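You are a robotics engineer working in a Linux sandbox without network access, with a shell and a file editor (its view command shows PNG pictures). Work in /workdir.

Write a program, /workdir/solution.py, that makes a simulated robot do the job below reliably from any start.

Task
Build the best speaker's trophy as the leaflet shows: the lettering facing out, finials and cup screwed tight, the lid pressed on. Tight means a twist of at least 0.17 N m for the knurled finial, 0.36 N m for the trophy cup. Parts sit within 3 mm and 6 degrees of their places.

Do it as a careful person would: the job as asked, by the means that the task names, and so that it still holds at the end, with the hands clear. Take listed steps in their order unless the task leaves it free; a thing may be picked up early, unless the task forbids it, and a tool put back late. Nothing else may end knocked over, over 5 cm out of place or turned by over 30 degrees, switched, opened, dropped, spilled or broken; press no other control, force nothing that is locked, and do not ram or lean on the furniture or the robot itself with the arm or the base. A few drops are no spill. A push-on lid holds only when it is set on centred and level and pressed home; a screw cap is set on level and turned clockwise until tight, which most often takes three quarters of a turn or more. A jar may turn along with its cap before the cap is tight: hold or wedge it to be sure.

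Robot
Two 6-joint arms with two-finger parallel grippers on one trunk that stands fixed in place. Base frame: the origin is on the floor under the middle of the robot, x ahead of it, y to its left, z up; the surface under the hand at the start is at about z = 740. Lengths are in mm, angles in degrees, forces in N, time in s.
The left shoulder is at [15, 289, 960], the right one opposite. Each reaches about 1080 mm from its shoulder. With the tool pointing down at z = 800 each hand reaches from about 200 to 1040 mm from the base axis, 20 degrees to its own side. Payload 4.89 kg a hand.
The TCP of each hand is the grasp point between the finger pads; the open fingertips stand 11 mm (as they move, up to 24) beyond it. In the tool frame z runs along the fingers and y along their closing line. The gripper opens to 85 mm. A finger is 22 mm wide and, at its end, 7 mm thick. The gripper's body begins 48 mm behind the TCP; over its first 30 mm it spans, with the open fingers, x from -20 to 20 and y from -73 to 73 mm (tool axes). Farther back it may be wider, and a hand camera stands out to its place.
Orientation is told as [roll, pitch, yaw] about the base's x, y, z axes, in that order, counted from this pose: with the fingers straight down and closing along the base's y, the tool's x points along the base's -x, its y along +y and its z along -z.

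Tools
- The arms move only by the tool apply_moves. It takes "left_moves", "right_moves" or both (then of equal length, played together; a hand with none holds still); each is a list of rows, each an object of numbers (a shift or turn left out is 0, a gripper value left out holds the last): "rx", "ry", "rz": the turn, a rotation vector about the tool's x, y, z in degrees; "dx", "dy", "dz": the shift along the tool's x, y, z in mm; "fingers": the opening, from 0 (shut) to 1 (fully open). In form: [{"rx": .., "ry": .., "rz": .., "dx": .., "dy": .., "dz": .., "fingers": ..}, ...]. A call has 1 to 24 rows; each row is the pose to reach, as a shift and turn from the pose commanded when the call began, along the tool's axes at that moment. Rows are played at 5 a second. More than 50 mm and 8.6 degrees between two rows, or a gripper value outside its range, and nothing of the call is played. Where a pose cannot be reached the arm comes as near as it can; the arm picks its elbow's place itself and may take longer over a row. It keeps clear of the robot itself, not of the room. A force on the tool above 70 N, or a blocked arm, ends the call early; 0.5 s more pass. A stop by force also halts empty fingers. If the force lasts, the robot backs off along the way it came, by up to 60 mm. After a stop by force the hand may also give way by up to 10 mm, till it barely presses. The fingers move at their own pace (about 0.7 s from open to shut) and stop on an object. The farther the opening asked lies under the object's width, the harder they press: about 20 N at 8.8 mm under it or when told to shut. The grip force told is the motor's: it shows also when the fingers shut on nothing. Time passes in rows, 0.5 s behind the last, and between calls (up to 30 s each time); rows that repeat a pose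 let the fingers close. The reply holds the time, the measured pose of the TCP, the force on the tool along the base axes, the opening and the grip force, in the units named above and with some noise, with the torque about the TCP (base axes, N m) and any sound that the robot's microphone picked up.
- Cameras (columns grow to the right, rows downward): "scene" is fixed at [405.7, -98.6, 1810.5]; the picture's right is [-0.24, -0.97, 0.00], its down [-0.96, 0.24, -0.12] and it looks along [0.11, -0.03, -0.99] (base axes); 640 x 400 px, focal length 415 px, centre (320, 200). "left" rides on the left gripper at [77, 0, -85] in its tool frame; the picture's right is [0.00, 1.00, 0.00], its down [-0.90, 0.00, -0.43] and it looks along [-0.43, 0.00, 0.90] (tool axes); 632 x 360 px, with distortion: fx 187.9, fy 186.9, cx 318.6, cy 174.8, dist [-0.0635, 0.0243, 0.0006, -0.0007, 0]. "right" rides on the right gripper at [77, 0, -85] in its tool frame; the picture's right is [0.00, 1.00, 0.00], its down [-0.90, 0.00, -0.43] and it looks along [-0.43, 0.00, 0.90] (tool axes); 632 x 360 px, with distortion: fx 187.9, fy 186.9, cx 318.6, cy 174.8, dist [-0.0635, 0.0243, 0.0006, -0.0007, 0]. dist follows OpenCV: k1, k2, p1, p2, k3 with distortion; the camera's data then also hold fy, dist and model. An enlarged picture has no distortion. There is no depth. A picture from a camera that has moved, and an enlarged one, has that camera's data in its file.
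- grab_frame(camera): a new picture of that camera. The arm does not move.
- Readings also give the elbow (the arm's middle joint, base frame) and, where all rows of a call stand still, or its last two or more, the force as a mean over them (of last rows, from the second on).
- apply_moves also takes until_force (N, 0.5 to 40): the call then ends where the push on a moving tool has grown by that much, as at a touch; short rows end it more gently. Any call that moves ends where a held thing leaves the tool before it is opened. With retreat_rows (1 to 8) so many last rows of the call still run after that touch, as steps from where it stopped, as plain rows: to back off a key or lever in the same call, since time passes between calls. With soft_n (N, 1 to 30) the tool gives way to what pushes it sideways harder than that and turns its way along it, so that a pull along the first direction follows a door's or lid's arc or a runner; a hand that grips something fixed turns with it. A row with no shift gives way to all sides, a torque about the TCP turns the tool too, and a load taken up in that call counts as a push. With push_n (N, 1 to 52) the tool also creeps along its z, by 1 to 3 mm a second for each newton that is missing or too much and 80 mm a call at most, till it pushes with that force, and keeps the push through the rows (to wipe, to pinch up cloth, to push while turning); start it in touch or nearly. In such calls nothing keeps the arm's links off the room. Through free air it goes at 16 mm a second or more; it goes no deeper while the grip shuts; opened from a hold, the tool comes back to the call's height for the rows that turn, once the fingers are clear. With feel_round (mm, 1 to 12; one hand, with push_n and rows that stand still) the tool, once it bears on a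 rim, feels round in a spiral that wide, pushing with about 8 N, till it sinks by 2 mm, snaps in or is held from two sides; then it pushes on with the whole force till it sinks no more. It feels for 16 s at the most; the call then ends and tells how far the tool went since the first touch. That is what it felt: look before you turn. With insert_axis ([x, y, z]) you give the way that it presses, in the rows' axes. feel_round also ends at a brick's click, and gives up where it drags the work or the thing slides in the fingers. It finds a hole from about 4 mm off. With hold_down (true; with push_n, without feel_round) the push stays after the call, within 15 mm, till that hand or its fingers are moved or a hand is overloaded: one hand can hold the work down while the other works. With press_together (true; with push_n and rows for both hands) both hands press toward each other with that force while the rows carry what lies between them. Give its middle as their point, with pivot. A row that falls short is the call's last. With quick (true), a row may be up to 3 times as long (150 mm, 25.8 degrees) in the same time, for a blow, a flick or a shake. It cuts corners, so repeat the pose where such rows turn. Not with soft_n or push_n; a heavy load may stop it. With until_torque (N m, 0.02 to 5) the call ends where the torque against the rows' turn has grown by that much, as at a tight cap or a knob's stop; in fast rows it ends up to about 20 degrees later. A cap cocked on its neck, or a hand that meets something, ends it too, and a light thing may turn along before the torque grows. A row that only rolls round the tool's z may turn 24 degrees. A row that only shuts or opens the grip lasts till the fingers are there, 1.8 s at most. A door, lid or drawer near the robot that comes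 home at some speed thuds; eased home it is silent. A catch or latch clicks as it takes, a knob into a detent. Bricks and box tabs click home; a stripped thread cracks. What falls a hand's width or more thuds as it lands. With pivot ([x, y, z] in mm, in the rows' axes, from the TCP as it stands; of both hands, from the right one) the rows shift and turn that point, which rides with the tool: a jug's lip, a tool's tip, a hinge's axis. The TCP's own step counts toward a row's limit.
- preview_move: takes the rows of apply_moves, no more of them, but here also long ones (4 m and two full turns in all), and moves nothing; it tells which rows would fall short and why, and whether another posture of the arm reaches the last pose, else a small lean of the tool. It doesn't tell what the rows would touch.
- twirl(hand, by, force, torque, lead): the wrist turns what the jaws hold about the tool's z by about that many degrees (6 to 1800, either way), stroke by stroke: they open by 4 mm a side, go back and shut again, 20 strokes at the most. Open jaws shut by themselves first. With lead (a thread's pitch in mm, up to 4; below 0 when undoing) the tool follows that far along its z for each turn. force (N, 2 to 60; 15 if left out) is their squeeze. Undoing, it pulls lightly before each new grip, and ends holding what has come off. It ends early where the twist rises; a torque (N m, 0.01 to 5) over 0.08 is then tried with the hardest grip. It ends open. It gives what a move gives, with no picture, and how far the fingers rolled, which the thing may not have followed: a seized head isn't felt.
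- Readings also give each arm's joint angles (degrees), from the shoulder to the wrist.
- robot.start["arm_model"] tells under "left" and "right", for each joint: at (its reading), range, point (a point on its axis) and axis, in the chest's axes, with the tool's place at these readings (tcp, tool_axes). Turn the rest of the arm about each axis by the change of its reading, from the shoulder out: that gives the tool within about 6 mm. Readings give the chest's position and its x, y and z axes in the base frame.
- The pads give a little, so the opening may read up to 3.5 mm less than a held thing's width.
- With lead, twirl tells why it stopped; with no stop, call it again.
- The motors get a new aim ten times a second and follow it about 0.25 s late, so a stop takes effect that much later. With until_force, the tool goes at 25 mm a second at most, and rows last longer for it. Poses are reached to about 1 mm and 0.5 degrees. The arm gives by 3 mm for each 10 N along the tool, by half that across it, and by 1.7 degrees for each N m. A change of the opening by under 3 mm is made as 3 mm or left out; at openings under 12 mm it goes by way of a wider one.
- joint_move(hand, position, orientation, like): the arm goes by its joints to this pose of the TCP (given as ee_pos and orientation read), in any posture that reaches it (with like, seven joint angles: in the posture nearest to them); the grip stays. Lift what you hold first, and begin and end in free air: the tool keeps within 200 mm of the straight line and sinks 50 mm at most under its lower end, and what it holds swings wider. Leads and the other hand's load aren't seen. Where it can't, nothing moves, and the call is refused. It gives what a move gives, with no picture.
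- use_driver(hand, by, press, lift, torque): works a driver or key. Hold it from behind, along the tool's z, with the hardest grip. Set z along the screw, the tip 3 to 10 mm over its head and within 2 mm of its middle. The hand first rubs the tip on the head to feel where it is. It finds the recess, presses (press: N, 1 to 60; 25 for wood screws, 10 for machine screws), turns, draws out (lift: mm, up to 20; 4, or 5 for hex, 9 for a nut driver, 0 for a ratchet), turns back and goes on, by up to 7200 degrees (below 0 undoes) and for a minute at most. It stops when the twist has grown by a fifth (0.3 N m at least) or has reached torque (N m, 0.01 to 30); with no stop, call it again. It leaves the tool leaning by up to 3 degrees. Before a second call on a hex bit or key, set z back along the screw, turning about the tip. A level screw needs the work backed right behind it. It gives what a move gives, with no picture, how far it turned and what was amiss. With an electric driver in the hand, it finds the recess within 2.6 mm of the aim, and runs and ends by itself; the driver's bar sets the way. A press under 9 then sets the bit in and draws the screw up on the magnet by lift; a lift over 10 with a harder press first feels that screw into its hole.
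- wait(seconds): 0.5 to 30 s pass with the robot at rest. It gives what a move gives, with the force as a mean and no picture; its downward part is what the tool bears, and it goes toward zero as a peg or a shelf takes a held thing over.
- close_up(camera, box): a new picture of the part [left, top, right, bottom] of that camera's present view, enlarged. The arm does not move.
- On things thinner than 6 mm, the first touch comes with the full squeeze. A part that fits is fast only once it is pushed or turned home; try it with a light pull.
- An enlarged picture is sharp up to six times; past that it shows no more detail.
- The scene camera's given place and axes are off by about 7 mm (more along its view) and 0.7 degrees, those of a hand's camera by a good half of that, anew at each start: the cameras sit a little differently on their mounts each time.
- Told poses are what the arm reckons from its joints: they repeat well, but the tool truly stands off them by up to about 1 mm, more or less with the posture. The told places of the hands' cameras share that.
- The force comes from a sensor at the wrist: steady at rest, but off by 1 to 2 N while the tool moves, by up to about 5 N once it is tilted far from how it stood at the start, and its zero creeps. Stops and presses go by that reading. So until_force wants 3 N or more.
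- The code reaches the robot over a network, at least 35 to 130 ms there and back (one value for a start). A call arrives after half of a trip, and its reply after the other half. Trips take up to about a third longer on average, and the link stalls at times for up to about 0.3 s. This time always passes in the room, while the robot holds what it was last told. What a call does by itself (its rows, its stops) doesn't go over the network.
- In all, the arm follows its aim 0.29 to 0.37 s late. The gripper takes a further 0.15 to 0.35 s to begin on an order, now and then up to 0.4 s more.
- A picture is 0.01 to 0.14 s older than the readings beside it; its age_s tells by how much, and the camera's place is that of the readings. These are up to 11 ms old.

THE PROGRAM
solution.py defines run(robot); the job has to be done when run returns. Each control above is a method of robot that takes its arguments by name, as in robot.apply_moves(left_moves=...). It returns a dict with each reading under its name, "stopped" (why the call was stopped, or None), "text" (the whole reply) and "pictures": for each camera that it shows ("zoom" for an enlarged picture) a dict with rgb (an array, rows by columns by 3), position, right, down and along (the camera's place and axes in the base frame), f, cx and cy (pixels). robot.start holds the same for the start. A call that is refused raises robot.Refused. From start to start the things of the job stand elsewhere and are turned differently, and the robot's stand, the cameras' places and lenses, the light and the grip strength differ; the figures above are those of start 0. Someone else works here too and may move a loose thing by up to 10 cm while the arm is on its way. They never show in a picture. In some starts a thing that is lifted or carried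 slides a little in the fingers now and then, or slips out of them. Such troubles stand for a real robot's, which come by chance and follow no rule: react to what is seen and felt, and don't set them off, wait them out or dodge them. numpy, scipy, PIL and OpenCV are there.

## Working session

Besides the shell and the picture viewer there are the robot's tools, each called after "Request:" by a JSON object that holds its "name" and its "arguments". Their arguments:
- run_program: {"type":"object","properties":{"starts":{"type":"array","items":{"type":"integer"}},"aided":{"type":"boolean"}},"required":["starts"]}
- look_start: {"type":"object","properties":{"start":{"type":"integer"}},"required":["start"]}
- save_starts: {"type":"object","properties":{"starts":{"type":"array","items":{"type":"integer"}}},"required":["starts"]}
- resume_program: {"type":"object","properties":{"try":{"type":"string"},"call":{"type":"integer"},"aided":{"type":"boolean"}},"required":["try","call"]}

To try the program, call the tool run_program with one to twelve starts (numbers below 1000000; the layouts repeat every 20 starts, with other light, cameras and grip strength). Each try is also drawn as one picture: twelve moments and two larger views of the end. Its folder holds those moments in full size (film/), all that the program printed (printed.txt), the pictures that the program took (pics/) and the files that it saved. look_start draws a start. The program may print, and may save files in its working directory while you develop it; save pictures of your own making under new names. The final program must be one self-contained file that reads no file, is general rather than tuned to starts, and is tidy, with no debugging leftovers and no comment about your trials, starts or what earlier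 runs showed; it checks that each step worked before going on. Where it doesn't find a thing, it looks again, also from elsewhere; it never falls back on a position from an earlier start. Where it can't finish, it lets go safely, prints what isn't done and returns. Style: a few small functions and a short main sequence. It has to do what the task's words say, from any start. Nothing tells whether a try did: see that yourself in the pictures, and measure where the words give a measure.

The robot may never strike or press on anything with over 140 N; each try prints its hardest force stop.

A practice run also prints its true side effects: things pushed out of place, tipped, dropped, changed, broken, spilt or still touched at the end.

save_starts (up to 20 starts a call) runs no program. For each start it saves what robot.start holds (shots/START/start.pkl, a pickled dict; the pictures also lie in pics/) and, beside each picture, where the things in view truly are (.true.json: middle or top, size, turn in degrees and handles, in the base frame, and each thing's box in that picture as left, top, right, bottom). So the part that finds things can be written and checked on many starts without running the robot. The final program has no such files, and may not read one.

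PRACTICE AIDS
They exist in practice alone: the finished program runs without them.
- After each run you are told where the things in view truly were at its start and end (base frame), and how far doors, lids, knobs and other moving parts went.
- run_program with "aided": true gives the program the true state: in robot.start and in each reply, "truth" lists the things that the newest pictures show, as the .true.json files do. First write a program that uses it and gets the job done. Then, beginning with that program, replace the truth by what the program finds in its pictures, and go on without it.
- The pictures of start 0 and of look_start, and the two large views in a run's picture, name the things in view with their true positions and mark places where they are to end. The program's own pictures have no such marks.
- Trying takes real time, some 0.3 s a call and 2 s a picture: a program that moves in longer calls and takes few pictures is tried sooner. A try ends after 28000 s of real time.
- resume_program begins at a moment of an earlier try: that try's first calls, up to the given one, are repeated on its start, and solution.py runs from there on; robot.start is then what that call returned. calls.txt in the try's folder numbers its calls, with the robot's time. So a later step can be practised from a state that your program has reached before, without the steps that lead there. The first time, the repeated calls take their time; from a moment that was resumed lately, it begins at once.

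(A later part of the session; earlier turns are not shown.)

```bash
cd /workdir; ls; wc -l src/*; cat src/40_hand.py src/50_job.py src/60_main.py
```

```text
all.txt
dev
keep
pics
runs
shots
solution.py
src
src_before_021
src_run024
start0
tmp
  190 src/10_shapes.py
  183 src/20_vision.py
  203 src/30_find.py
  141 src/40_hand.py
  400 src/50_job.py
  109 src/60_main.py
 1226 total


# ---------------------------------------------------------------- the hand

DOWN = np.diag([-1.0, 1.0, -1.0, 1.0])
EYE = np.array([77.0, 0.0, -85.0])
GAZE = np.array([-0.4305, 0.0, 0.9025])
SHOULDER = np.array([60.0, -420.0, 960.0])
ROLL_LIMIT = 171
SLACK = np.array([0.5, 0.5, 0.5, 0.35, 0.35, 0.35])


class Trouble(Exception):
    """A step did not go as planned."""


def aimed(position, yaw, tilt=0, lean=0):
    """The tool's pose with the fingers down, then tilted away from the camera's side."""
    return pose(position, (0, 0, yaw)) @ pose(turn=(0, -tilt, 0)) @ pose(turn=(lean, 0, 0)) @ DOWN


def posture(T):
    """The right arm with its tool at T: the direction of the arm and the places of its three wrist joints."""
    last = moved(T, (0, 0, -242))
    x, y, _ = last - SHOULDER
    pan = np.arctan2(y, x) - np.arcsin(133 / max(np.hypot(x, y), 133))
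    side = np.array([-np.sin(pan), np.cos(pan), 0])
    link = np.cross(T[:3, 2], side)
    middle = last - 100 * link / norm(link)
    return np.degrees(pan), np.array([middle - 133 * side, middle, last])


def bearing(T):
    """The numbers that aimed() takes for this pose, with the yaw counted the way that the wrist gets there."""
    yaw, pitch, lean = Rotation.from_matrix((T @ DOWN)[:3, :3]).as_euler("ZYX", degrees=True)
    pan = posture(T)[0]
    return np.r_[T[:3, 3], pan + wrapped(yaw - pan), -pitch, lean]


def wrist_roll(T):
    return wrapped(posture(T)[0] - heading(T))


def reachable(T):
    return 130 < norm(posture(T)[1][0] - SHOULDER) < 805 and abs(wrist_roll(T)) < 155


def fingertip(gap):
    """How far the fingers reach beyond the TCP at this opening."""
    return np.sqrt(57 ** 2 - (gap / 2 - 5) ** 2) - 32.3


@lru_cache
def gripper(gap):
    """The shapes, in the tool frame, of the fingers and of the whole gripper."""
    tip, inner = fingertip(gap), gap / 2
    finger = np.r_[oblong(22, 7, tip, y=inner + 3.5), box(22, 13, tip - 40, tip - 7, y=inner + 6.5)]
    knuckle = np.r_[oblong(30, 30, tip - 38, y=inner + 18), box(40, 62, -95, -58, y=44)]
    pieces = [points * (1, side, 1) for points in (finger, knuckle) for side in (1, -1)]
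    pieces += [box(40, 60, -100, -48), box(96, 76, -220, -86, x=-10), box(60, 30, -125, -95, x=66),
               box(30, 28, -118, -86, x=81)]
    return Shape([(points, TABLE) for points in pieces[:5]]), Shape([(points, TABLE) for points in pieces])


def facing(point, yaw, tilt, distance):
    """The tool's pose from which the camera looks straight at the point."""
    T = aimed((0, 0, 0), yaw, tilt)
    return pose(point - moved(T, EYE + distance * GAZE)) @ T


class Hand:
    """One arm: its last readings, its pose T, and its aim, which the joints follow with some slack."""

    def __init__(self, robot, side):
        self.robot, self.side, self.lens = robot, side, Lens()
        self.read(robot.start)

    def read(self, reply, aim=None):
        turn = Rotation.from_euler("xyz", reply[self.side + "_orientation"], degrees=True)
        self.T = pose(reply[self.side + "_ee_pos"], turn.as_rotvec(degrees=True)) @ DOWN
        off = np.zeros(6) if aim is None else np.clip(twist(inv(self.T) @ aim), -SLACK, SLACK)
        self.aim = self.T @ pose(off[:3], off[3:])
        self.gap, self.roll = reply[self.side + "_finger_gap"], reply[self.side + "_joint angles"][-1]
        self.torque, self.stopped, self.told = reply[self.side + "_ft_torque"][2], reply["stopped"], reply["text"]

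    def rows(self, poses):
        """The poses as rows, with turns that run on past half a circle."""
        steps = np.array([twist(inv(self.aim) @ T) for T in poses])
        for last, turn in zip(steps[:, 3:], steps[1:, 3:]):
            if norm(turn - last) > 180:
                turn *= 1 - 360 / norm(turn)
        return [dict(zip(("dx", "dy", "dz", "rx", "ry", "rz"), step)) for step in steps.round(3).tolist()]

    def can_go(self, *stations):
        """Whether the arm would get to the first station and on through the others."""
        way = [aimed(at[:3], *at[3:]) for at in np.linspace(bearing(self.aim), bearing(stations[0]), 9)[1:-1]]
        preview = self.robot.preview_move(**{self.side + "_moves": self.rows(way + list(stations))})
        return "fall short" not in preview["text"]

    def play(self, poses, gap=None, **guards):
        """Goes through the poses, one to a row; tells whether it got through without a stop."""
        for first in range(0, len(poses), 24):
            batch = poses[first:first + 24]
            rows = self.rows(batch)
            if gap is not None:
                rows[0]["fingers"] = gap / 85
            self.read(self.robot.apply_moves(**{self.side + "_moves": rows}, **guards), batch[-1])
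            if self.stopped or (norm(self.T[:3, 3] - batch[-1][:3, 3]) > 8 and "push_n" not in guards):
                return False
        return True

    def move(self, *stations, step=40, gap=None, **guards):
        """Goes straight from station to station, at a step that may be given for each."""
        poses, here = [], bearing(self.aim)
        for there, length in zip(map(bearing, stations), np.broadcast_to(step, len(stations))):
            count = int(np.ceil(max(norm((there - here)[:3]) / length, norm((there - here)[3:]) / 6.5) - 0.01))
            poses += [aimed(at[:3], *at[3:]) for at in np.linspace(here, there, count + 1)[1:]]
            here = there
        return self.play(poses + [stations[-1]] * 2, gap, **guards)

    def open_to(self, gap):
        self.play([self.aim] * 2, gap)

    def turn(self, angle, gap, start, pace, **guards):
        """Sets the fingers, goes to the start and rolls about the tool's z; tells how far it rolled."""
        before, angles = self.roll, np.linspace(0, angle, int(abs(angle) / pace) + 2)
        self.play([self.aim] + [start @ spin(part) for part in angles], gap, **guards)
        return self.roll - before

    def picture(self, box):
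        reply = self.robot.close_up(camera=self.side, box=[int(side) for side in box])
        return View(reply["pictures"]["zoom"], self.lens, self.T, gripper(round(self.gap))[0])

    def look(self, point, span):
        """An enlarged picture round the point, about span high there."""
        ray = moved(inv(self.T), point) - EYE
        depth = max(ray @ GAZE, 30)
        slant = np.array([ray[1], ray @ np.cross(GAZE, (0, 1, 0))]) / depth
        half = np.clip(span * 94 / depth, 31, 150) * np.array([1.755, 1])
        middle = np.clip((318.6, 174.8) + 187.5 * slant * (1 - 0.05 * min(slant @ slant, 1)), half, (632, 360) - half)
        return self.picture(np.r_[middle - half, middle + half])


# ---------------------------------------------------------------- the bench

# A part meets its place `entry` above it and comes to rest `proud` above it until it is screwed or pressed home.
# It is held across `width`, with the fingertips at the height `tip` and the tool tilted by `tilt`;
# a slanted grip, which only serves to shift it, takes it round the height `hold`.
Part = namedtuple("Part", "entry proud width tip tilt hold")
PARTS = {
    "plate": Part(9, 0, 4, 14, 0, 28),
    "bubble": Part(12, 0, 8, 20, 0, 39),
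    "foot": Part(104, 0, 40, 1.3, 28, 16),
    "column": Part(94, 0, 30, 32, 0, 40),
    "shelf": Part(26, 0, 52, 1.5, 0, 16),
    "finial": Part(14, 6, 25, 4, 0, 16),
    "riser": Part(33, 0, 34, 3, 0, 16),
    "cup": Part(11, 3, 53, 30, 0, 46),
    "lid": Part(7, 1, 21, 17, 0, 44),
}
LEAFLET = [
    ("plate", (0, -33, 31)), ("bubble", (0, 12, 16)), ("foot", (-55, 12, 28)), ("foot", (55, 12, 28)),
    ("column", (-55, 12, 38)), ("column", (55, 12, 38)), ("shelf", (0, 12, 106)), ("finial", (-55, 12, 118)),
    ("finial", (55, 12, 118)), ("riser", (0, 12, 118)), ("cup", (0, 12, 140)), ("lid", (0, 12, 191.5)),
]
LOOKOUTS = [(aimed((465, -120, 1200), 0, 5), (128, 10, 508, 224))] + [
    (facing(np.array([x, y, 760]), 0, tilt, 520), (208, 104, 428, 228)) for x, y, tilt in (
        (440, -340, -20), (690, -340, -5), (690, 50, -5), (440, 50, -20))] + [
    (facing(np.array([310, -100, 760]), 0, -35, 520), (158, 84, 478, 265))]
SPOTS = [np.array([x, y]) for x in range(320, 660, 30) for y in range(-440, 180, 30)
         if 360 < norm((x, y) - SHOULDER[:2]) < 780]
RIGHTING, CROSSWISE = (15, 30, 45), (90, 135)
PLAY = 16
CUP_LEAD = 7.5
SEEN = 0.5


def turns(name):
    """The turns about its axis that leave a part looking the same."""
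    return range(0, 360, PERIOD.get(name, 15))


def sides(name):
    """The headings from which a part can be held."""
    return range(0, 360, 180 if name in PERIOD else 15)


def proper_grips(name):
    """The tool's poses, in the part's frame, in which it can mount the part."""
    part = PARTS[name]
    ahead, corner = (3.5, 11) if part.tilt else (0, 0)
    grip = aimed((ahead, 0, part.tip), 0, -part.tilt) @ pose((corner, 0, -fingertip(part.width)))
    return [spin(yaw) @ grip for yaw in sides(name)]


def slanted_grips(thing, slants):
    """Ways to lift a part with the tool slanted against its axis: the part's pose and the tool's."""
    name, floor, turned_over = thing.name, thing.points[:, 2].min(), pose(2 * thing.shape.middle, (180, 0, 0))
    yaws = sides(name) if thing.upright else range(0, 360, 90 if name in ("plate", "bubble", "shelf") else 15)
    for rest in [thing.T, thing.T @ turned_over][:1 + (name in REVERSIBLE)]:
        for yaw, slant in product(yaws, np.outer(slants, (-1, 1)).flat):
            grip = aimed((0, 0, PARTS[name].hold), yaw, slant)
            if span(name, grip) < 81 and (rest @ grip)[2, 2] < -0.65 and abs((rest @ grip)[2, 1]) < 0.5:
                tip = fingertip(span(name, grip))
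                T = rest @ grip @ pose((0, 0, 9 - tip))
                yield rest, raised(T, max(floor + 0.7 - moved(T, oblong(22, 1, tip))[:, 2].min(), 0))


def span(name, grip):
    """How wide a part is between the fingers of a tool that has this pose in the part's frame."""
    points = SHAPES[name].points
    return np.ptp(points[points[:, 2] >= PARTS[name].tip] @ grip[:3, 1])


def opening(name, grip, more=0):
    return min(round(span(name, grip)) + PLAY + more, 85)


def clearance(T, gap, things):
    """How far the gripper and the wrist stay from the things while they come straight down to T."""
    points = np.vstack([moved(thing.T, thing.shape.skin) for thing in things])
    wrist = min(norm(points - joint, axis=1).min() for joint in posture(T)[1]) - 75
    points = points[norm(points[:, :2] - T[:2, 3], axis=1) < 230]
    points = moved(inv(T), np.vstack([points - (0, 0, up) for up in (0, 15, 30, 50, 75)] + [T[:3, 3] - (0, 0, 500)]))
    return min(wrist, *[(points @ planes[:, :3].T + planes[:, 3]).max(1).min() for planes in gripper(gap)[1].planes])


class Bench:
    """The hand and what is known of the things before it. The load's pose is in the tool frame."""

    def __init__(self, hand):
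        self.hand, self.table, self.todo = hand, 740.0, list(LEAFLET)
        self.things, self.leaflet, self.trophy, self.load, self.tried = [], [], None, None, []

    # ---- getting about

    def aloft(self, T):
        """T, raised until the hand and its load are over the top of everything."""
        top = max([self.table + 135] + [thing.points[:, 2].max() for thing in self.things])
        points = np.vstack([gripper(10)[1].points] + ([self.load.points] if self.load else []))
        low = min(moved(T, points)[:, 2].min(), posture(T)[1][:, 2].min() - 60)
        return raised(T, max(top + 35 - low, 0))

    def travel(self, T, gap=None):
        if not self.hand.move(self.aloft(self.hand.aim), self.aloft(T), T, step=(40, 40, 25), gap=gap):
            raise Trouble(f"the arm did not get through: {self.hand.stopped}")

    def room(self, thing, way):
        """The room round the hand when the thing and the tool have these poses; none if the arm does not get there."""
        rest, T = way
        if not (reachable(T) and reachable(self.aloft(T))):
            return -np.inf
        others = [other for other in self.things + self.leaflet if other is not thing]
        return min(clearance(T, opening(thing.name, inv(rest) @ T), others), 15)

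    def roomiest(self, thing, ways):
        """Of these poses for the thing and the tool, the pair that suits best, and the room round the hand there."""
        rated_ways = []
        for rest, T in ways:
            room, (tilt, lean) = self.room(thing, (rest, T)), abs(bearing(T)[4:])
            repeats = sum(norm(twist(inv(T) @ earlier)) < 25 for earlier in self.tried)
            rated_ways.append((room - abs(wrist_roll(T)) / 40 - tilt / 10 - lean / 2 - 4 * repeats, (rest, T), room))
        for _, (rest, T), room in sorted(rated_ways, key=lambda rating: -rating[0])[:12]:
            if room > -np.inf and self.hand.can_go(self.aloft(T), T):
                return (rest, T), room
        return None, -np.inf

    # ---- looking

    def around(self, thing):
        """What may hide parts of the thing from the camera."""
        held = [] if self.load in (None, thing) else [(self.load.shape, self.hand.T @ self.load.T)]
        return held + [(other.shape, other.T) for other in self.things if other is not thing]

    def overlook(self, roll):
        """Pictures that cover the table; each roll of the hand shows it a little differently."""
        for T, box in LOOKOUTS:
            self.travel(T @ spin(roll))
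            yield self.hand.picture(box)

    def look_from(self, thing, yaw, tilt=15):
        """A slanting look at the thing along this heading; a steeper one where the arm has no room for that."""
        poses = [self.aloft(facing(thing.middle, np.clip(yaw, -100, 110), tilt - less, 300)) for less in (0, 20, 40)]
        self.travel(next(filter(self.hand.can_go, poses), poses[-1]))
        return self.hand.look(thing.middle, 2 * thing.shape.radius + 40)

    def find_base(self):
        """Finds the base and looks at it from all sides, which sets the camera right."""
        hand, shape = self.hand, SHAPES["base"]
        for view in self.overlook(0):
            for base in best_apart(sightings([view], "base", shape, self.table), ["base"]):
                point, views = moved(base.T, (0, 0, 50)), []
                for side in ((-110, 0, 270), (-55, -25, 270), (0, 20, 310), (0, -30, 270), (65, 15, 310), (130, 0, 270)):
                    self.travel(facing(point, *side))
                    views.append(hand.look(point, 200))
                base.T = calibrate(views, hand.lens, base.T)
                if min(agreement([view], shape, base.T, np.zeros((1, 3)), 2) for view in views) > SEEN:
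                    self.things, self.trophy, self.table = [base], base, base.T[2, 3]
                    return
                hand.lens.mount, hand.lens.scale = np.eye(4), 1.0
< truncated lines 321-362 >
...ame:
                return thing
        raise Trouble(f"no {name} was found")

    def sight(self, thing, reach, view=None, behind=()):
        """Looks at a thing closely and corrects its pose; it has to be seen within reach of where it was."""
        view = view or self.hand.look(thing.middle, 2 * (thing.shape.radius + reach))
        others = [*self.around(thing), *behind]
        T = search([view], thing.shape, thing.T, reach, others=others) if reach else thing.T
        T, score = fit([view], thing.shape, T, ON_TABLE, others)
        if score < SEEN:
            raise Trouble(f"the {thing.name} is not where it was")
        thing.T = T

    def read_face(self, thing):
        """Sights the plate or the bubble by its face, and notes which way round the lettering is."""
        view = self.look_from(thing, wrapped(heading(thing.T) + 90, 180))
        self.sight(thing, 8, view)
        if thing.name == "plate":
            thing.T = lettered_pose(view, thing.T)

    def look_at_place(self, name, place):
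        """The part as it is seen at its place on the trophy, if it is there."""
        thing, square = Thing(name, self.trophy.T @ place), wrapped(heading(self.trophy.T) + 90, 180)
        for yaw in (square, square + 45, square - 45):
            view = self.look_from(thing, yaw)
            self.sight(self.trophy, 10, behind=[(thing.shape, self.trophy.T @ place)])
            thing.T, score = fit([view], thing.shape, self.trophy.T @ place, (1, 0.5, 3, 0.01, 4, 2),
                                 self.around(thing), self.trophy.T)
            if score > SEEN:
                return thing
        return None

    def view_of_load(self):
        T = self.hand.T @ self.load.T
        return self.hand.look(moved(T, self.load.shape.middle) - (0, 0, 8), 1.6 * self.load.shape.radius + 40)

    def has_slid(self):
        """Looks whether the load has slid in the fingers; if so, notes how it sits now."""
        if not self.holds():
            raise Trouble("the part slipped out of the fingers")
        hand, shape, view = self.hand, self.load.shape, self.view_of_load()
        T, others = hand.T @ self.load.T, self.around(self.load)
        now = slide(view, shape, T, others, spin(heading(hand.T)))
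        if now is not T:
            self.load.T = inv(hand.T) @ now
        return now is not T

    # ---- handling

    def holds(self):
        if self.load and self.hand.gap < 0.6 * PARTS[self.load.name].width:
            self.load = None
        return self.load is not None

    def take(self, thing, way):
        """Closes the fingers on the thing, measures how it sits in them and lifts it a little."""
        hand, name, part, grip = self.hand, thing.name, PARTS[thing.name], inv(way[0]) @ way[1]
        self.tried.append(way[1])
        self.travel(raised(way[1], 45 if name in IN_HOLDER else 85 - part.tip), opening(name, grip, 6))
        thing.T = way[0]
        self.sight(thing, 3 if name in IN_HOLDER else 20)
        T = thing.T @ grip
        hand.open_to(opening(name, grip))
        if not hand.move(raised(T, hand.aim[2, 3] - T[2, 3] - 5), raised(T, 4), T, step=(5, 5, 2), until_force=6):
            raise Trouble(f"the hand met something on its way down to the {name}")
        hand.open_to(0)
        if abs(hand.gap - np.clip(hand.gap, part.width, span(name, grip) + 1)) > min(4, part.width / 3):
            hand.open_to(opening(name, grip))
            raise Trouble(f"the fingers missed the {name}")
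        self.things.remove(thing)
        self.load = Thing(name, inv(grip))
        self.load.T[::2, 3] = (inv(hand.T) @ thing.T)[::2, 3]
        T, _ = fit([self.view_of_load()], thing.shape, hand.T @ self.load.T, (1.5, 0.01, 0.01, 0.001, 0.001, 0.001),
                   self.around(self.load), spin(heading(hand.T)))
        self.load.T = inv(hand.T) @ T
        hand.move(raised(hand.aim, 20), step=10)

    def mounting_ways(self, thing):
        """The part's pose and the tool's, for each proper grip with which the arm also gets it to the trophy."""
        return [(thing.T, thing.T @ grip) for grip in proper_grips(thing.name)
                if thing.upright and any(reachable(self.trophy.T @ spin(yaw) @ grip) for yaw in turns(thing.name))]

    def shifting_way(self, thing):
        """The best slanted grip and its room: one that can stand the part up, or else one across it."""
        righting, crosswise = [self.roomiest(thing, slanted_grips(thing, slants)) for slants in (RIGHTING, CROSSWISE)]
        return righting if righting[1] > min(crosswise[1], 2) else crosswise

    def pick(self, name):
        """Takes up a part; one that has fallen, is hemmed in or is too far away is first stood on a free spot."""
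        thing = self.find(name)
        for _ in range(5):
            if name in IN_HOLDER:
                self.read_face(thing)
            way, room = self.roomiest(thing, self.mounting_ways(thing))
            shift, more_room = self.shifting_way(thing) if room < 1 else (None, room)
            if more_room <= max(room + 2, -8):
                break
            fallen = not thing.upright
            self.take(thing, shift)
            thing, way = self.set_down(), None
            if fallen and name != "plate":
                thing.T = self.inspect(thing)[1].T
        if way is None:
            raise Trouble(f"the {name} cannot be gripped where it is")
        self.take(thing, way)

    def lower(self, T, entry):
        """Lowers the load toward T and eases it in where it catches; tells how far above T it is borne."""
        hand, height = self.hand, self.hand.T[2, 3] - T[2, 3]
        for _ in range(4):
            stages = [stage for stage in ((entry + 3, 4), (max(entry - 3, 3), 0.7), (3, 5), (-9, 0.7)) if stage[0] < height]
            hand.move(*[raised(T, level) for level, _ in stages], step=[step for _, step in stages], until_force=4)
            caught = hand.T[2, 3] - T[2, 3]
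            if caught > 1 and self.holds():
                hand.play([hand.aim] * 10, push_n=6, soft_n=1, insert_axis=(-hand.T[2, :3]).round(3).tolist())
            if not self.holds():
                raise Trouble("the part slipped out of the fingers")
            height = hand.T[2, 3] - T[2, 3]
            if height < 1 or caught - height < 1:
                break
            T = raised(hand.aim, -height)
        return height

    def best_place(self, position):
        """The load's pose on the base that leaves the most room round the hand."""
        name = self.load.name
        places = [self.trophy.T @ pose(position, (0, 0, yaw + CUP_LEAD * (name == "cup"))) for yaw in turns(name)]
        way, _ = self.roomiest(self.load, [(T, T @ inv(self.load.T)) for T in places])
        if way is None:
            raise Trouble(f"the place of the {name} is out of reach")
        return inv(self.trophy.T) @ way[0]

    def put(self, place):
        """Lowers the load into its place; where it catches, it tries again a little to either side."""
        hand, name, part = self.hand, self.load.name, PARTS[self.load.name]
        entry, seat = part.entry - part.proud, raised(place, part.proud)
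        for aside in (0, 1.2, -1.2, 2.4, -2.4):
            self.travel(self.aloft(self.trophy.T @ seat @ inv(self.load.T) @ pose((0, 70 * (name == "shelf"), 0))))
            self.sight(self.trophy, 6, hand.look(moved(self.trophy.T, place[:3, 3] * (0.5, 0, 0.7)), 190))
            if self.has_slid() and len(self.tried) < 4:
                raise Trouble(f"the {name} slid in the fingers")
            T = self.trophy.T @ seat @ inv(self.load.T) @ pose((aside, 0, 0))
            self.travel(self.aloft(T))
            hand.move(raised(T, entry + 10), step=12)
            if self.lower(T, entry) < np.clip(entry - 3.5, 2.5, 10):
                return
            hand.move(raised(hand.aim, T[2, 3] + entry + 10 - hand.aim[2, 3]), step=5)
        raise Trouble(f"the {name} did not go into its place")

    def let_go(self):
        """Opens the fingers and lifts them clear."""
        hand = self.hand
        if self.load:
            hand.open_to(opening(self.load.name, inv(self.load.T)))
        self.load = None
        hand.move(raised(hand.aim, 50), step=20)

    def free_spot(self, wanted):
        """A place on the table near the hand, with so much room round the load if that can be had."""
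        points = np.vstack([moved(thing.T, thing.shape.skin) for thing in self.things + self.leaflet])

        def merit(spot):
            room = (norm(points[:, :2] - spot, axis=1) - (points[:, 2] - self.table) / 3).min()
            return min(room - self.load.shape.radius, wanted) - norm(spot - self.hand.T[:2, 3]) / 20

        return pose((*max(SPOTS, key=merit), self.table))

    def handy(self, thing):
        """Whether a part that is set down like this could be taken again, and a plate be read."""
        ways = self.mounting_ways(thing) if thing.upright else slanted_grips(thing, RIGHTING)
        readable = thing.name != "plate" or not thing.upright or thing.T[0, 1] > 0.4
        return readable and any(self.room(thing, way) > 4 for way in ways)

    def set_down(self):
        """Stands the load on a free spot; one that is held across is laid so that it can be stood up next."""
        load, rest = self.load, np.eye(4)
        if load.T[2, 2] > -0.5:
            rest = aimed((0, 0, 0), 0, -np.degrees(np.arctan(load.T[2, 2] / load.T[0, 2]))) @ load.T
            rest[:3, 3] -= (*moved(rest, load.shape.middle)[:2], moved(rest, load.shape.points)[:, 2].min())
        spot = self.free_spot(60 if rest[2, 2] > 0.9 else 100)
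        places = [spot @ spin(yaw) @ rest for yaw in range(0, 360, 30)]
        for choice in ([T for T in places if self.handy(Thing(load.name, T))], places):
            way, _ = self.roomiest(load, [(T, T @ inv(load.T)) for T in choice])
            if way:
                self.travel(raised(way[1], 50))
                self.has_slid()
                self.lower(way[0] @ inv(load.T), 4)
                self.let_go()
                self.things.insert(0, Thing(load.name, way[0]))
                return self.things[0]
        raise Trouble(f"there is no free spot for the {load.name}")

    def empty_hand(self):
        try:
            if self.holds():
                self.set_down()
        except (Trouble, self.hand.robot.Refused) as trouble:
            print(f"While setting a part down: {trouble}.")
        self.let_go()


# ---------------------------------------------------------------- the job

# A thread takes about so many turns and is tight at the twist `tight`. It is tightened by `step` at a time;
# for a new grip the fingers go back by `stroke`, opened to `gap`.
Thread = namedtuple("Thread", "turns tight step stroke gap")
THREADS = {"finial": Thread(6, 0.17, 6, 340, 36), "cup": Thread(3, 0.36, 4, 180, 85)}


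def wind(hand, thread, angle, pace, **guards):
    """Turns what stands between the fingers, stroke by stroke, until it stops; tells how far it went."""
    way, turned, height = np.sign(angle), 0, hand.T[2, 3]
    for _ in range(20):
        if way * hand.roll > ROLL_LIMIT - 8:
            start = raised(hand.T, height - turned / 360 - hand.T[2, 3] + 0.7)
            hand.turn(-way * thread.stroke, thread.gap, start, 23)
        turned += hand.turn(way * min(ROLL_LIMIT - way * hand.roll, abs(angle - turned)), 0, hand.aim, pace, **guards)
        if hand.stopped or abs(angle - turned) < 10:
            break
    return turned


def screw(hand, thread):
    """Runs the part down its thread and tightens it step by step, until the twist is ample or grows no more."""
    zero, turned, felt = hand.torque, 0, [0]
    while len(felt) < 40 and felt[-1] < 1.45 * thread.tight and sum(np.array(felt) > thread.tight / 2) < 6:
        free_run = 360 * thread.turns - 30 - turned
        if free_run > 10 and felt[-1] < thread.tight / 2:
            turned += wind(hand, thread, free_run, 23, push_n=3, until_torque=thread.tight + 0.15)
        turned += wind(hand, thread, thread.step, 3)
        felt.append(hand.torque - zero)
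    if len(felt) == 40 or turned < 300 * thread.turns:
        wind(hand, thread, -turned - 90, 23, push_n=3)
        raise Trouble("the thread did not run tight")
    print(f"Screwed down by {turned:.0f} degrees; the twist at rest was {max(felt):.2f} N m.")


def press(hand):
    """Presses the lid down, harder and harder, until it snaps home."""
    for force in (8, 16, 24, 32, 40, 50):
        hand.play([hand.aim] * 5, push_n=force)
        if "heard: snap" in hand.told:
            hand.move(raised(hand.aim, 0.3 * force), step=3)
            return
    raise Trouble("the lid did not snap home")


def check(bench, name, place):
    """Makes sure by sight that the part sits in its place, and counts it to the trophy."""
    thing = bench.look_at_place(name, place)
    if not PARTS[name].proud:
        if thing is None:
            raise Trouble(f"the {name} is not seen in its place")
        off = twist(inv(bench.trophy.T @ place) @ thing.T)
        if norm(off[:3]) > 3 or norm(off[3:5]) > 5:
            raise Trouble(f"the {name} sits askew")
    bench.trophy.shape = bench.trophy.shape.joined(SHAPES[name], place)


def recover(bench, name, place):
    """Empties the hand and looks round anew for the part, which may have fallen or been left on the trophy."""
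    left_behind = place is not None and not bench.holds()
    bench.empty_hand()
    views = bench.survey()
    thing = bench.look_at_place(name, raised(place, PARTS[name].proud)) if left_behind else None
    if thing:
        bench.things.insert(0, thing)
    else:
        bench.look_for(name, views)


def mount(bench, name, position):
    """One step of the leaflet; after any trouble it starts the step anew."""
    bench.tried, place = [], None
    for attempt in range(8):
        try:
            if attempt:
                recover(bench, name, place)
            place = None
            bench.pick(name)
            place = bench.best_place(position)
            bench.put(place)
            if name in THREADS:
                screw(bench.hand, THREADS[name])
            if name == "lid":
                press(bench.hand)
            bench.let_go()
            check(bench, name, place @ spin(-CUP_LEAD * (name == "cup")))
            return
        except (Trouble, bench.hand.robot.Refused) as trouble:
            print(f"Trouble with the {name}: {trouble}.")
    raise Trouble(f"the {name} could not be mounted")


def run(robot):
    bench = Bench(Hand(robot, "right"))
    try:
        Hand(robot, "left").move(aimed((380, 470, 1100), 0))
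        bench.find_base()
        bench.survey()
        while bench.todo:
            mount(bench, *bench.todo[0])
            bench.todo.pop(0)
        print("The trophy is built.")
    except Exception as trouble:
        print(f"Stopped: {trouble}. Not done: {', '.join(name for name, _ in bench.todo)}.")
        bench.empty_hand()
    bench.hand.move(raised(bench.aloft(bench.hand.aim), 30))
```

```bash
cd /workdir; cat src/10_shapes.py src/20_vision.py
```

```text
"""Builds the best speaker's trophy in the order of its leaflet.

The right hand does the work. Its camera finds every part by fitting the part's known
shape to the edges and colours in a picture. Lengths are in mm, angles in degrees,
poses are 4 x 4 matrices in the robot's base frame.
"""
from collections import namedtuple
from functools import cached_property, lru_cache
from itertools import product

import cv2
import numpy as np
from numpy.linalg import inv, norm
from scipy.spatial import ConvexHull
from scipy.spatial.transform import Rotation


# ---------------------------------------------------------------- poses

def pose(shift=(0, 0, 0), turn=(0, 0, 0)):
    """The pose with this position and this rotation vector."""
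    T = np.eye(4)
    T[:3, :3] = Rotation.from_rotvec(np.array(turn, float), degrees=True).as_matrix()
    T[:3, 3] = shift
    return T


def spin(yaw):
    return pose(turn=(0, 0, yaw))


def raised(T, height):
    return pose((0, 0, height)) @ T


def moved(T, points):
    return np.asarray(points, float) @ T[:3, :3].T + T[:3, 3]


def twist(T):
    """A pose as six numbers: its position and its rotation vector."""
    return np.r_[T[:3, 3], Rotation.from_matrix(T[:3, :3]).as_rotvec(degrees=True)]


def heading(T):
    """How far the pose's y axis is turned from the base's y, seen from above."""
    return np.degrees(np.arctan2(-T[0, 1], T[1, 1]))


def wrapped(angle, period=360):
    return (angle + period / 2) % period - period / 2


# ---------------------------------------------------------------- shapes

TABLE, GOLD, BLUE, GREY, WOOD, BLACK = range(6)


class Shape:
    """Convex pieces (points, colour), the main one first, and flat marks such as holes (ring, normal, colour)."""

    def __init__(self, pieces, marks=()):
        self.pieces, self.marks = list(pieces), list(marks)
        self.planes, edges = [], []
        for points, colour in self.pieces:
            hull = ConvexHull(points)
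            self.planes.append(np.unique(hull.equations.round(5), axis=0))
            face, corner = np.nonzero(hull.neighbors > np.arange(len(hull.neighbors))[:, None])
            a, b = points[hull.simplices[face, corner - 1]], points[hull.simplices[face, corner - 2]]
            n, m = hull.equations[face, :3], hull.equations[hull.neighbors[face, corner], :3]
            bend = (n * m).sum(1)
            edges.append(np.c_[a, b, n, m, -1.2 * (n + m), bend < 0.5, np.full(len(a), colour)][bend < 0.99999])
        for ring, normal, colour in self.marks:
            outward = 2 * (ring - ring.mean(0)) / norm(ring - ring.mean(0), axis=1, keepdims=True)
            n = np.tile(normal, (len(ring), 1))
            edges.append(np.c_[ring, np.roll(ring, 1, 0), n, n, outward, np.tile([1, colour], (len(ring), 1))])
        edges = np.vstack(edges)
        self.a, self.b, self.n, self.m, self.inward = np.split(edges[:, :15], 5, axis=1)
        self.sharp, self.colour = edges[:, 15] > 0, edges[:, 16].astype(int)
        self.points = np.vstack([points for points, _ in self.pieces])
        self.middle = (self.points.min(0) + self.points.max(0)) / 2
        self.radius = norm(self.points - self.middle, axis=1).max()
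        self.body, self.main_colour = self.pieces[0]

    def joined(self, other, T):
        """This shape with another one set on it at T."""
        return Shape(self.pieces + [(moved(T, p), c) for p, c in other.pieces],
                     self.marks + [(moved(T, r), T[:3, :3] @ n, c) for r, n, c in other.marks])

    def hides(self, eye, points):
        """Which of the points lie behind or inside this shape, seen from the eye."""
        hidden = np.zeros(len(points), bool)
        for planes in self.planes:
            near = planes[:, :3] @ eye + planes[:, 3] + 0.15
            far = points @ planes[:, :3].T + planes[:, 3] + 0.15
            open_ = np.flatnonzero(~((near > 0) & (far > 0)).any(1))
            cut = near / (near - far[open_] + 1e-12)
            enter = np.where(near > 0, cut, 0).max(1)
            leave = np.where((near <= 0) & (far[open_] > 0), cut, 1).min(1)
            hidden[open_[enter < leave]] = True
        return hidden

    def outline(self, eye, step):
        """Points on the edges that show from the eye, step radians apart, and each one's edge."""
        facing = ((eye - self.a) * self.n).sum(1) > 0
        shown = np.flatnonzero((facing != (((eye - self.a) * self.m).sum(1) > 0)) | (facing & self.sharp))
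        a, along = self.a[shown], (self.b - self.a)[shown]
        length = norm(np.cross(a - eye, along), axis=1) / ((a - eye) ** 2).sum(1)
        ends = np.cumsum(length)
        at = np.arange(step / 2, ends[-1], step)
        i = np.searchsorted(ends, at)
        points = a[i] + along[i] * (1 - (ends[i] - at) / length[i])[:, None]
        free = ~self.hides(eye, points)
        return points[free], shown[i][free]

    @cached_property
    def skin(self):
        """Points all over the surface, a few mm apart."""
        points, step = [], 8
        for corners, _ in self.pieces:
            for a, b, c in corners[ConvexHull(corners).simplices]:
                n = int(max(norm(a - b), norm(b - c), norm(c - a)) / step) + 1
                points += [a + (b - a) * i / n + (c - a) * j / n for i in range(n + 1) for j in range(n + 1 - i)]
        points = np.array(points)
        return points[np.unique((points / 5).round(), axis=0, return_index=True)[1]]


def circle(r, z, x=0, y=0):
    angle = np.linspace(0, 2 * np.pi, 36, endpoint=False)
    return np.c_[x + r * np.cos(angle), y + r * np.sin(angle), np.full(36, z)]


def oblong(length, width, z, x=0, y=0):
    return np.array([[x + i * length / 2, y + j * width / 2, z] for i, j in ((1, 1), (-1, 1), (-1, -1), (1, -1))])


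def box(length, width, low, high, x=0, y=0):
    return np.r_[oblong(length, width, low, x, y), oblong(length, width, high, x, y)]


def turned(*profile, x=0, y=0):
    return np.vstack([circle(r, z, x, y) for r, z in profile])


def rod(low, high, x=0, y=0):
    return turned((3, low), (3, high - 1.3), (1.8, high), x=x, y=y)


def tube(x0, z0, x1, z1):
    ball = turned((1, -1.75), (2, 0), (1, 1.75))[::4]
    return np.r_[ball + (x0, 0, z0), ball + (x1, 0, z1)]


def bore(radius, height, colour, x=0):
    return [(circle(radius, height, x), (0, 0, 1), colour), (circle(radius, 0, x), (0, 0, -1), colour)]


def make_shapes():
    """Every shape stands on z = 0, with its length along x and its front toward -y."""
    arc = np.radians(np.arange(0, 91, 15))
    head = np.array([[i * (15 + 7 * np.cos(a)), j * 4, 39 + k * (8 + 7 * np.sin(a))]
                     for a in arc for i in (-1, 1) for j in (-1, 1) for k in (-1, 1)])
    dots = [(circle(3, 4 * side, x, 38)[:, [0, 2, 1]], (0, side, 0), GOLD) for x in (-11, 0, 11) for side in (-1, 1)]
    ball = turned(*[(11 * np.sin(a), 47 - 11 * np.cos(a)) for a in np.radians(np.arange(40, 176, 15))])
    bends = [(29, 52), (35, 52), (38, 47), (37, 33), (26, 27.5)]
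    handles = [(tube(*p, *q) * (side, 1, 1), GOLD) for p, q in zip(bends, bends[1:]) for side in (-1, 1)]
    return {
        "base": Shape([(box(170, 90, 0, 28), GREY), (box(81, 13.2, 28, 40, y=-33), GOLD),
                       (rod(28, 132, -55, 12), GREY), (rod(28, 132, 55, 12), GREY)],
                      [(oblong(71.2, 5.2, 40, y=-33), (0, 0, 1), GOLD), (oblong(12.7, 8.8, 28, y=12), (0, 0, 1), GREY)]),
        "holder": Shape([(box(160, 44, 0, 16), WOOD)]),
        "leaflet": Shape([(np.r_[oblong(430, 194, 0, y=89), oblong(430, 4, 265, y=126)], GREY)]),
        "plate": Shape([(box(70, 4, 0, 34), GOLD)]),
        "bubble": Shape([(head, GOLD), (np.r_[oblong(12, 6, 12), oblong(18, 6, 25)], GOLD),
                         (box(12, 8, 0, 12), GOLD)], dots),
        "foot": Shape([(turned((20, 0), (20, 9.2), (19.2, 10)), GOLD)], bore(4.4, 10, GOLD)),
        "column": Shape([(turned((14.2, 0), (15, 0.8), (15, 67.2), (14.2, 68)), BLUE)], bore(3.5, 67, BLUE)),
        "shelf": Shape([(box(149.7, 51.6, 0, 12), GREY), (rod(12, 45), GREY)],
                       bore(3.7, 11.5, GREY, -55) + bore(3.7, 11.5, GREY, 55)),
        "finial": Shape([(turned((12.5, 0), (12.5, 16), (10.5, 20.5), (6, 24.3), (0.5, 26)), GOLD)]),
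        "riser": Shape([(turned((16.2, 0), (17, 0.8), (17, 21.2), (16.2, 22)), BLUE)], bore(3.5, 21, BLUE)),
        "cup": Shape([(turned((8, 12), (14, 16), (22, 24), (26, 36), (26.5, 58)), GOLD),
                      (turned((16, 0), (16, 3), (8, 7)), GOLD), (turned((8, 6), (8, 13)), GOLD)] + handles,
                     [(circle(23.3, 58), (0, 0, 1), GOLD)]),
        "lid": Shape([(turned((27.5, 6), (27.5, 8), (7, 17)), GOLD), (turned((23, 0), (23, 6.5)), GOLD),
                      (turned((6, 16), (7.8, 40)), GOLD), (ball, GREY)]),
    }


SHAPES = make_shapes()


# ---------------------------------------------------------------- seeing

class Lens:
    """What is learnt about the hand camera: its way from the TCP, its true mount, its scale, the table's tint."""

    def __init__(self):
        self.lever, self.mount, self.scale, self.tint = None, np.eye(4), 1.0, None


class View:
    """An enlarged picture, taken with the tool at the given pose and fingers of the given shape."""

    def __init__(self, picture, lens, tool, fingers):
        self.rgb, self.lens, self.fingers, tcp = picture["rgb"].astype(np.float32), lens, (fingers, tool), tool[:3, 3]
        self.f, self.centre = picture["f"], np.array([picture["cx"], picture["cy"]]) - 0.5
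        axes = Rotation.from_matrix(np.column_stack([picture["right"], picture["down"], picture["along"]]))
        smooth = np.log(cv2.GaussianBlur(self.rgb, (0, 0), 1) + 8)
        tint = smooth[..., :2] - smooth[..., 1:]
        if lens.tint is None:
            lens.lever, lens.tint = axes.inv().apply(picture["position"] - tcp), np.median(tint, axis=(0, 1))
        self.told = pose(tcp + axes.apply(lens.lever), axes.as_rotvec(degrees=True))
        white = np.exp([lens.tint[0], 0, -lens.tint[1]]) * np.percentile(self.rgb[..., 1], 65)
        mix = np.array([[0.3, 0.5, 0.2], [1.2, 0, -1.2], [0.7, -1.4, 0.7]])
        self.channels, self.slopes = ((self.rgb / white) @ mix.T).astype(np.float32), {}
        red, yellow = np.moveaxis(tint - lens.tint, 2, 0)
        tests = {WOOD: (red > 0.18) & (abs(yellow - 0.2) < 0.28), GOLD: yellow > 0.25, BLUE: yellow < -0.3,
                 BLACK: self.channels[..., 0] < 0.3, GREY: yellow < -0.06}
        self.colours = np.select(list(tests.values()), list(tests), TABLE).astype(np.uint8)

    @property
    def camera(self):
        return self.told @ self.lens.mount

    def project(self, points):
        camera = self.camera
        local = (points - camera[:3, 3]) @ camera[:3, :3]
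        return local[..., :2] / np.maximum(local[..., 2:], 1) * self.f * self.lens.scale + self.centre

    def ground(self, pixel, z):
        """Where a pixel's ray comes down to the height z."""
        camera = self.camera
        ray = camera[:3, :3] @ np.r_[(pixel - self.centre) / self.f / self.lens.scale, 1]
        return camera[:3, 3] + ray * (z - camera[2, 3]) / min(ray[2], -0.01)

    def pixel_size(self, point):
        return (point - self.camera[:3, 3]) @ self.camera[:3, 2] / self.f

    def edge(self, pixels, normals, blur):
        """The contrast across the normals at these pixels, less the contrast along them."""
        if blur not in self.slopes:
            smooth = cv2.GaussianBlur(self.channels, (0, 0), blur)
            dx, dy = cv2.Sobel(smooth, -1, 1, 0) * blur / 3, cv2.Sobel(smooth, -1, 0, 1) * blur / 3
            self.slopes[blur] = np.dstack([(dx * dx).sum(2), (dx * dy).sum(2), (dy * dy).sum(2)])
        xx, xy, yy = np.moveaxis(cv2.remap(self.slopes[blur], pixels.astype(np.float32), None, cv2.INTER_LINEAR), 2, 0)
        a, b = normals[..., 0], normals[..., 1]
        across = np.maximum(xx * a * a + 2 * xy * a * b + yy * b * b, 0)
        return np.sqrt(across) - np.sqrt(np.maximum(xx + yy - across, 0))

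    def shows(self, points, others):
        """Which of the points are in the picture, and neither behind the fingers nor behind other shapes."""
        pixels = self.project(points)
        shown = ((pixels > 3) & (pixels < np.array(self.rgb.shape[1::-1]) - 4)).all(1)
        for shape, T in (self.fingers, *others):
            shown[shown] = ~shape.hides(moved(inv(T), self.camera[:3, 3]), moved(inv(T), points[shown]))
        return shown

    def drawn(self, *placed):
        """The colours that the shapes, each with its pose, would give this picture."""
        picture = np.zeros_like(self.colours)
        pieces = [(moved(T, points), colour) for shape, T in placed for points, colour in shape.pieces]
        for points, colour in sorted(pieces, key=lambda piece: piece[0][:, 2].max()):
            cv2.fillConvexPoly(picture, cv2.convexHull(self.project(points).round().astype(int)), colour)
        return picture

    def outline(self, shape, T, others=(), spacing=4):
        """The shape's visible edge points (in its own frame), their edges, pixels and normals."""
        points, edges = shape.outline(moved(inv(T), self.camera[:3, 3]), spacing / self.f)
        shown = self.shows(moved(T, points), others)
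        points, edges, pixels = points[shown], edges[shown], self.project(moved(T, points[shown]))
        along = self.project(moved(T, points + 0.01 * (shape.b - shape.a)[edges])) - pixels
        return points, edges, pixels, along[:, ::-1] * (1, -1) / (norm(along, axis=1, keepdims=True) + 1e-12)


def alike(seen, others):
    """Whether the seen colours match the others; gold in the shade looks like wood, and black may be anything."""
    return (np.where(seen == WOOD, GOLD, seen) == np.where(others == WOOD, GOLD, others)) | (seen == BLACK)


def agreement(views, shape, T, shifts, blur, others=()):
    """For each shift of T: the share of the outline that lies on an edge of the right colour."""
    total, count = np.zeros(len(shifts)), 1e-9
    for view in views:
        points, edges, _, normals = view.outline(shape, T, others, spacing=2 + blur)
        if len(points) < 10:
            continue
        edge = view.edge(view.project(moved(T, points) + shifts[:, None]), normals, blur)
        inside = view.project(moved(T, points + shape.inward[edges]) + shifts[:, None]).astype(np.float32)
        wanted = shape.colour[edges]
        right = alike(cv2.remap(view.colours, inside, None, cv2.INTER_NEAREST), wanted)
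        rarity = (((normals @ normals.T) ** 8).sum(1) + 3) ** -0.7
        total += (np.sqrt(np.clip(edge / np.where(wanted == GREY, 0.15, 0.35), 0, 1)) * (0.3 + 0.7 * right)) @ rarity
        count += rarity.sum()
    return total / count


def search(views, shape, T, reach, yaws=(0,), others=(), axes=np.eye(3)[:2]):
    """The best pose among T's turns about the vertical and its shifts by up to reach along two axes."""
    middle = pose(moved(T, shape.middle))
    guesses = [middle @ spin(yaw) @ inv(middle) @ T for yaw in yaws]
    size = min(abs(view.pixel_size(middle[:3, 3])) for view in views)
    for _ in range(2):
        count = min(int(reach / size / 1.5) + 1, 14)
        blur = int(np.clip(reach / size / count, 1, 6))
        ticks = np.linspace(-reach, reach, 2 * count + 1)
        shifts = np.stack(np.meshgrid(ticks, ticks), -1).reshape(-1, 2) @ axes
        scores = np.array([agreement(views, shape, guess, shifts, blur, others) for guess in guesses])
        i, j = np.unravel_index(scores.argmax(), scores.shape)
        guesses, reach = [pose(shifts[j]) @ guesses[i]], reach / count * 1.5
    return guesses[0]


def edge_targets(view, shape, T, reach, others):
    """For the shape's outline: its points, the nearest strong edges, normals and weights."""
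    points, _, pixels, normals = view.outline(shape, T, others)
    if not len(points):
        return points, pixels, normals, np.zeros(0)
    steps = np.arange(-reach, reach + 0.1, 0.25)
    edge = view.edge(pixels[:, None] + steps[:, None] * normals[:, None], normals[:, None], 1 if reach < 5 else 2)
    best = (edge * np.exp(-0.5 * (steps / reach) ** 2)).argmax(1)
    peak = edge[np.arange(len(edge)), best]
    crest = np.maximum(edge - 0.7 * peak[:, None], 0) * (abs(steps - steps[best][:, None]) < 1.3)
    offset = (crest * steps).sum(1) / (crest.sum(1) + 1e-9)
    weight = np.clip((peak - 0.02) / 0.1, 0, 1) * (best > 0) * (best < len(steps) - 1)
    return points, pixels + offset[:, None] * normals, normals, weight


def adjust(views, shape, place, spread, others=(), reaches=(8, 5, 3, 2, 2)):
    """Fits the numbers x, of the given spreads, so that the shape at place(x) lies on the edges."""
    spread = np.array(spread, float)
    x = np.zeros(len(spread))
    for reach in reaches:
        targets = [edge_targets(view, shape, place(x), reach, others) for view in views]

        def misses(x):
            T = place(x)
            return np.concatenate([((view.project(moved(T, points)) - pixels) * normals).sum(1)
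                                   for view, (points, pixels, normals, _) in zip(views, targets)])

        weight, miss = np.concatenate([target[3] for target in targets]) / 4, misses(x)
        slope = np.array([(misses(x + step) - miss) / 0.01 for step in 0.01 * np.eye(len(x))]).T
        change = np.zeros(len(x))
        for _ in range(8):
            trust = weight / (1 + ((miss + slope @ change) / (reach / 3)) ** 2)
            change = np.linalg.solve(slope.T @ (slope * trust[:, None]) + np.diag(spread ** -2),
                                     -slope.T @ (trust * miss) - x / spread ** 2)
        x = x + change
    return place(x)


def fit(views, shape, T, spread, others=(), axes=np.eye(4), reaches=(8, 5, 3, 2, 2)):
    """Refines T within the spreads (three shifts, three turns, along the given axes) and scores it."""
    frame = axes.copy()
    frame[:3, 3] = moved(T, shape.middle)
    local = inv(frame) @ T
    T = adjust(views, shape, lambda x: frame @ pose(x[:3], x[3:]) @ local, spread, others, reaches)
    return T, agreement(views, shape, T, np.zeros((1, 3)), 2, others)[0]


ON_TABLE = (30, 30, 0.05, 0.005, 0.005, 10)


def calibrate(views, lens, base):
    """Finds the camera's true mount and scale together with the base's pose, from several sides."""
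    mount, scale = lens.mount, lens.scale

    def place(x):
        lens.mount, lens.scale = mount @ pose(x[:3], x[3:6]), scale * (1 + x[6] / 100)
        return base @ pose(x[7:10], (0, 0, x[10]))

    return adjust(views, SHAPES["base"], place, (5, 5, 8, 0.7, 0.7, 0.7, 1, 20, 20, 2, 10),
                  reaches=(24, 16, 12, 8, 8, 5, 3, 3, 2, 2))
```

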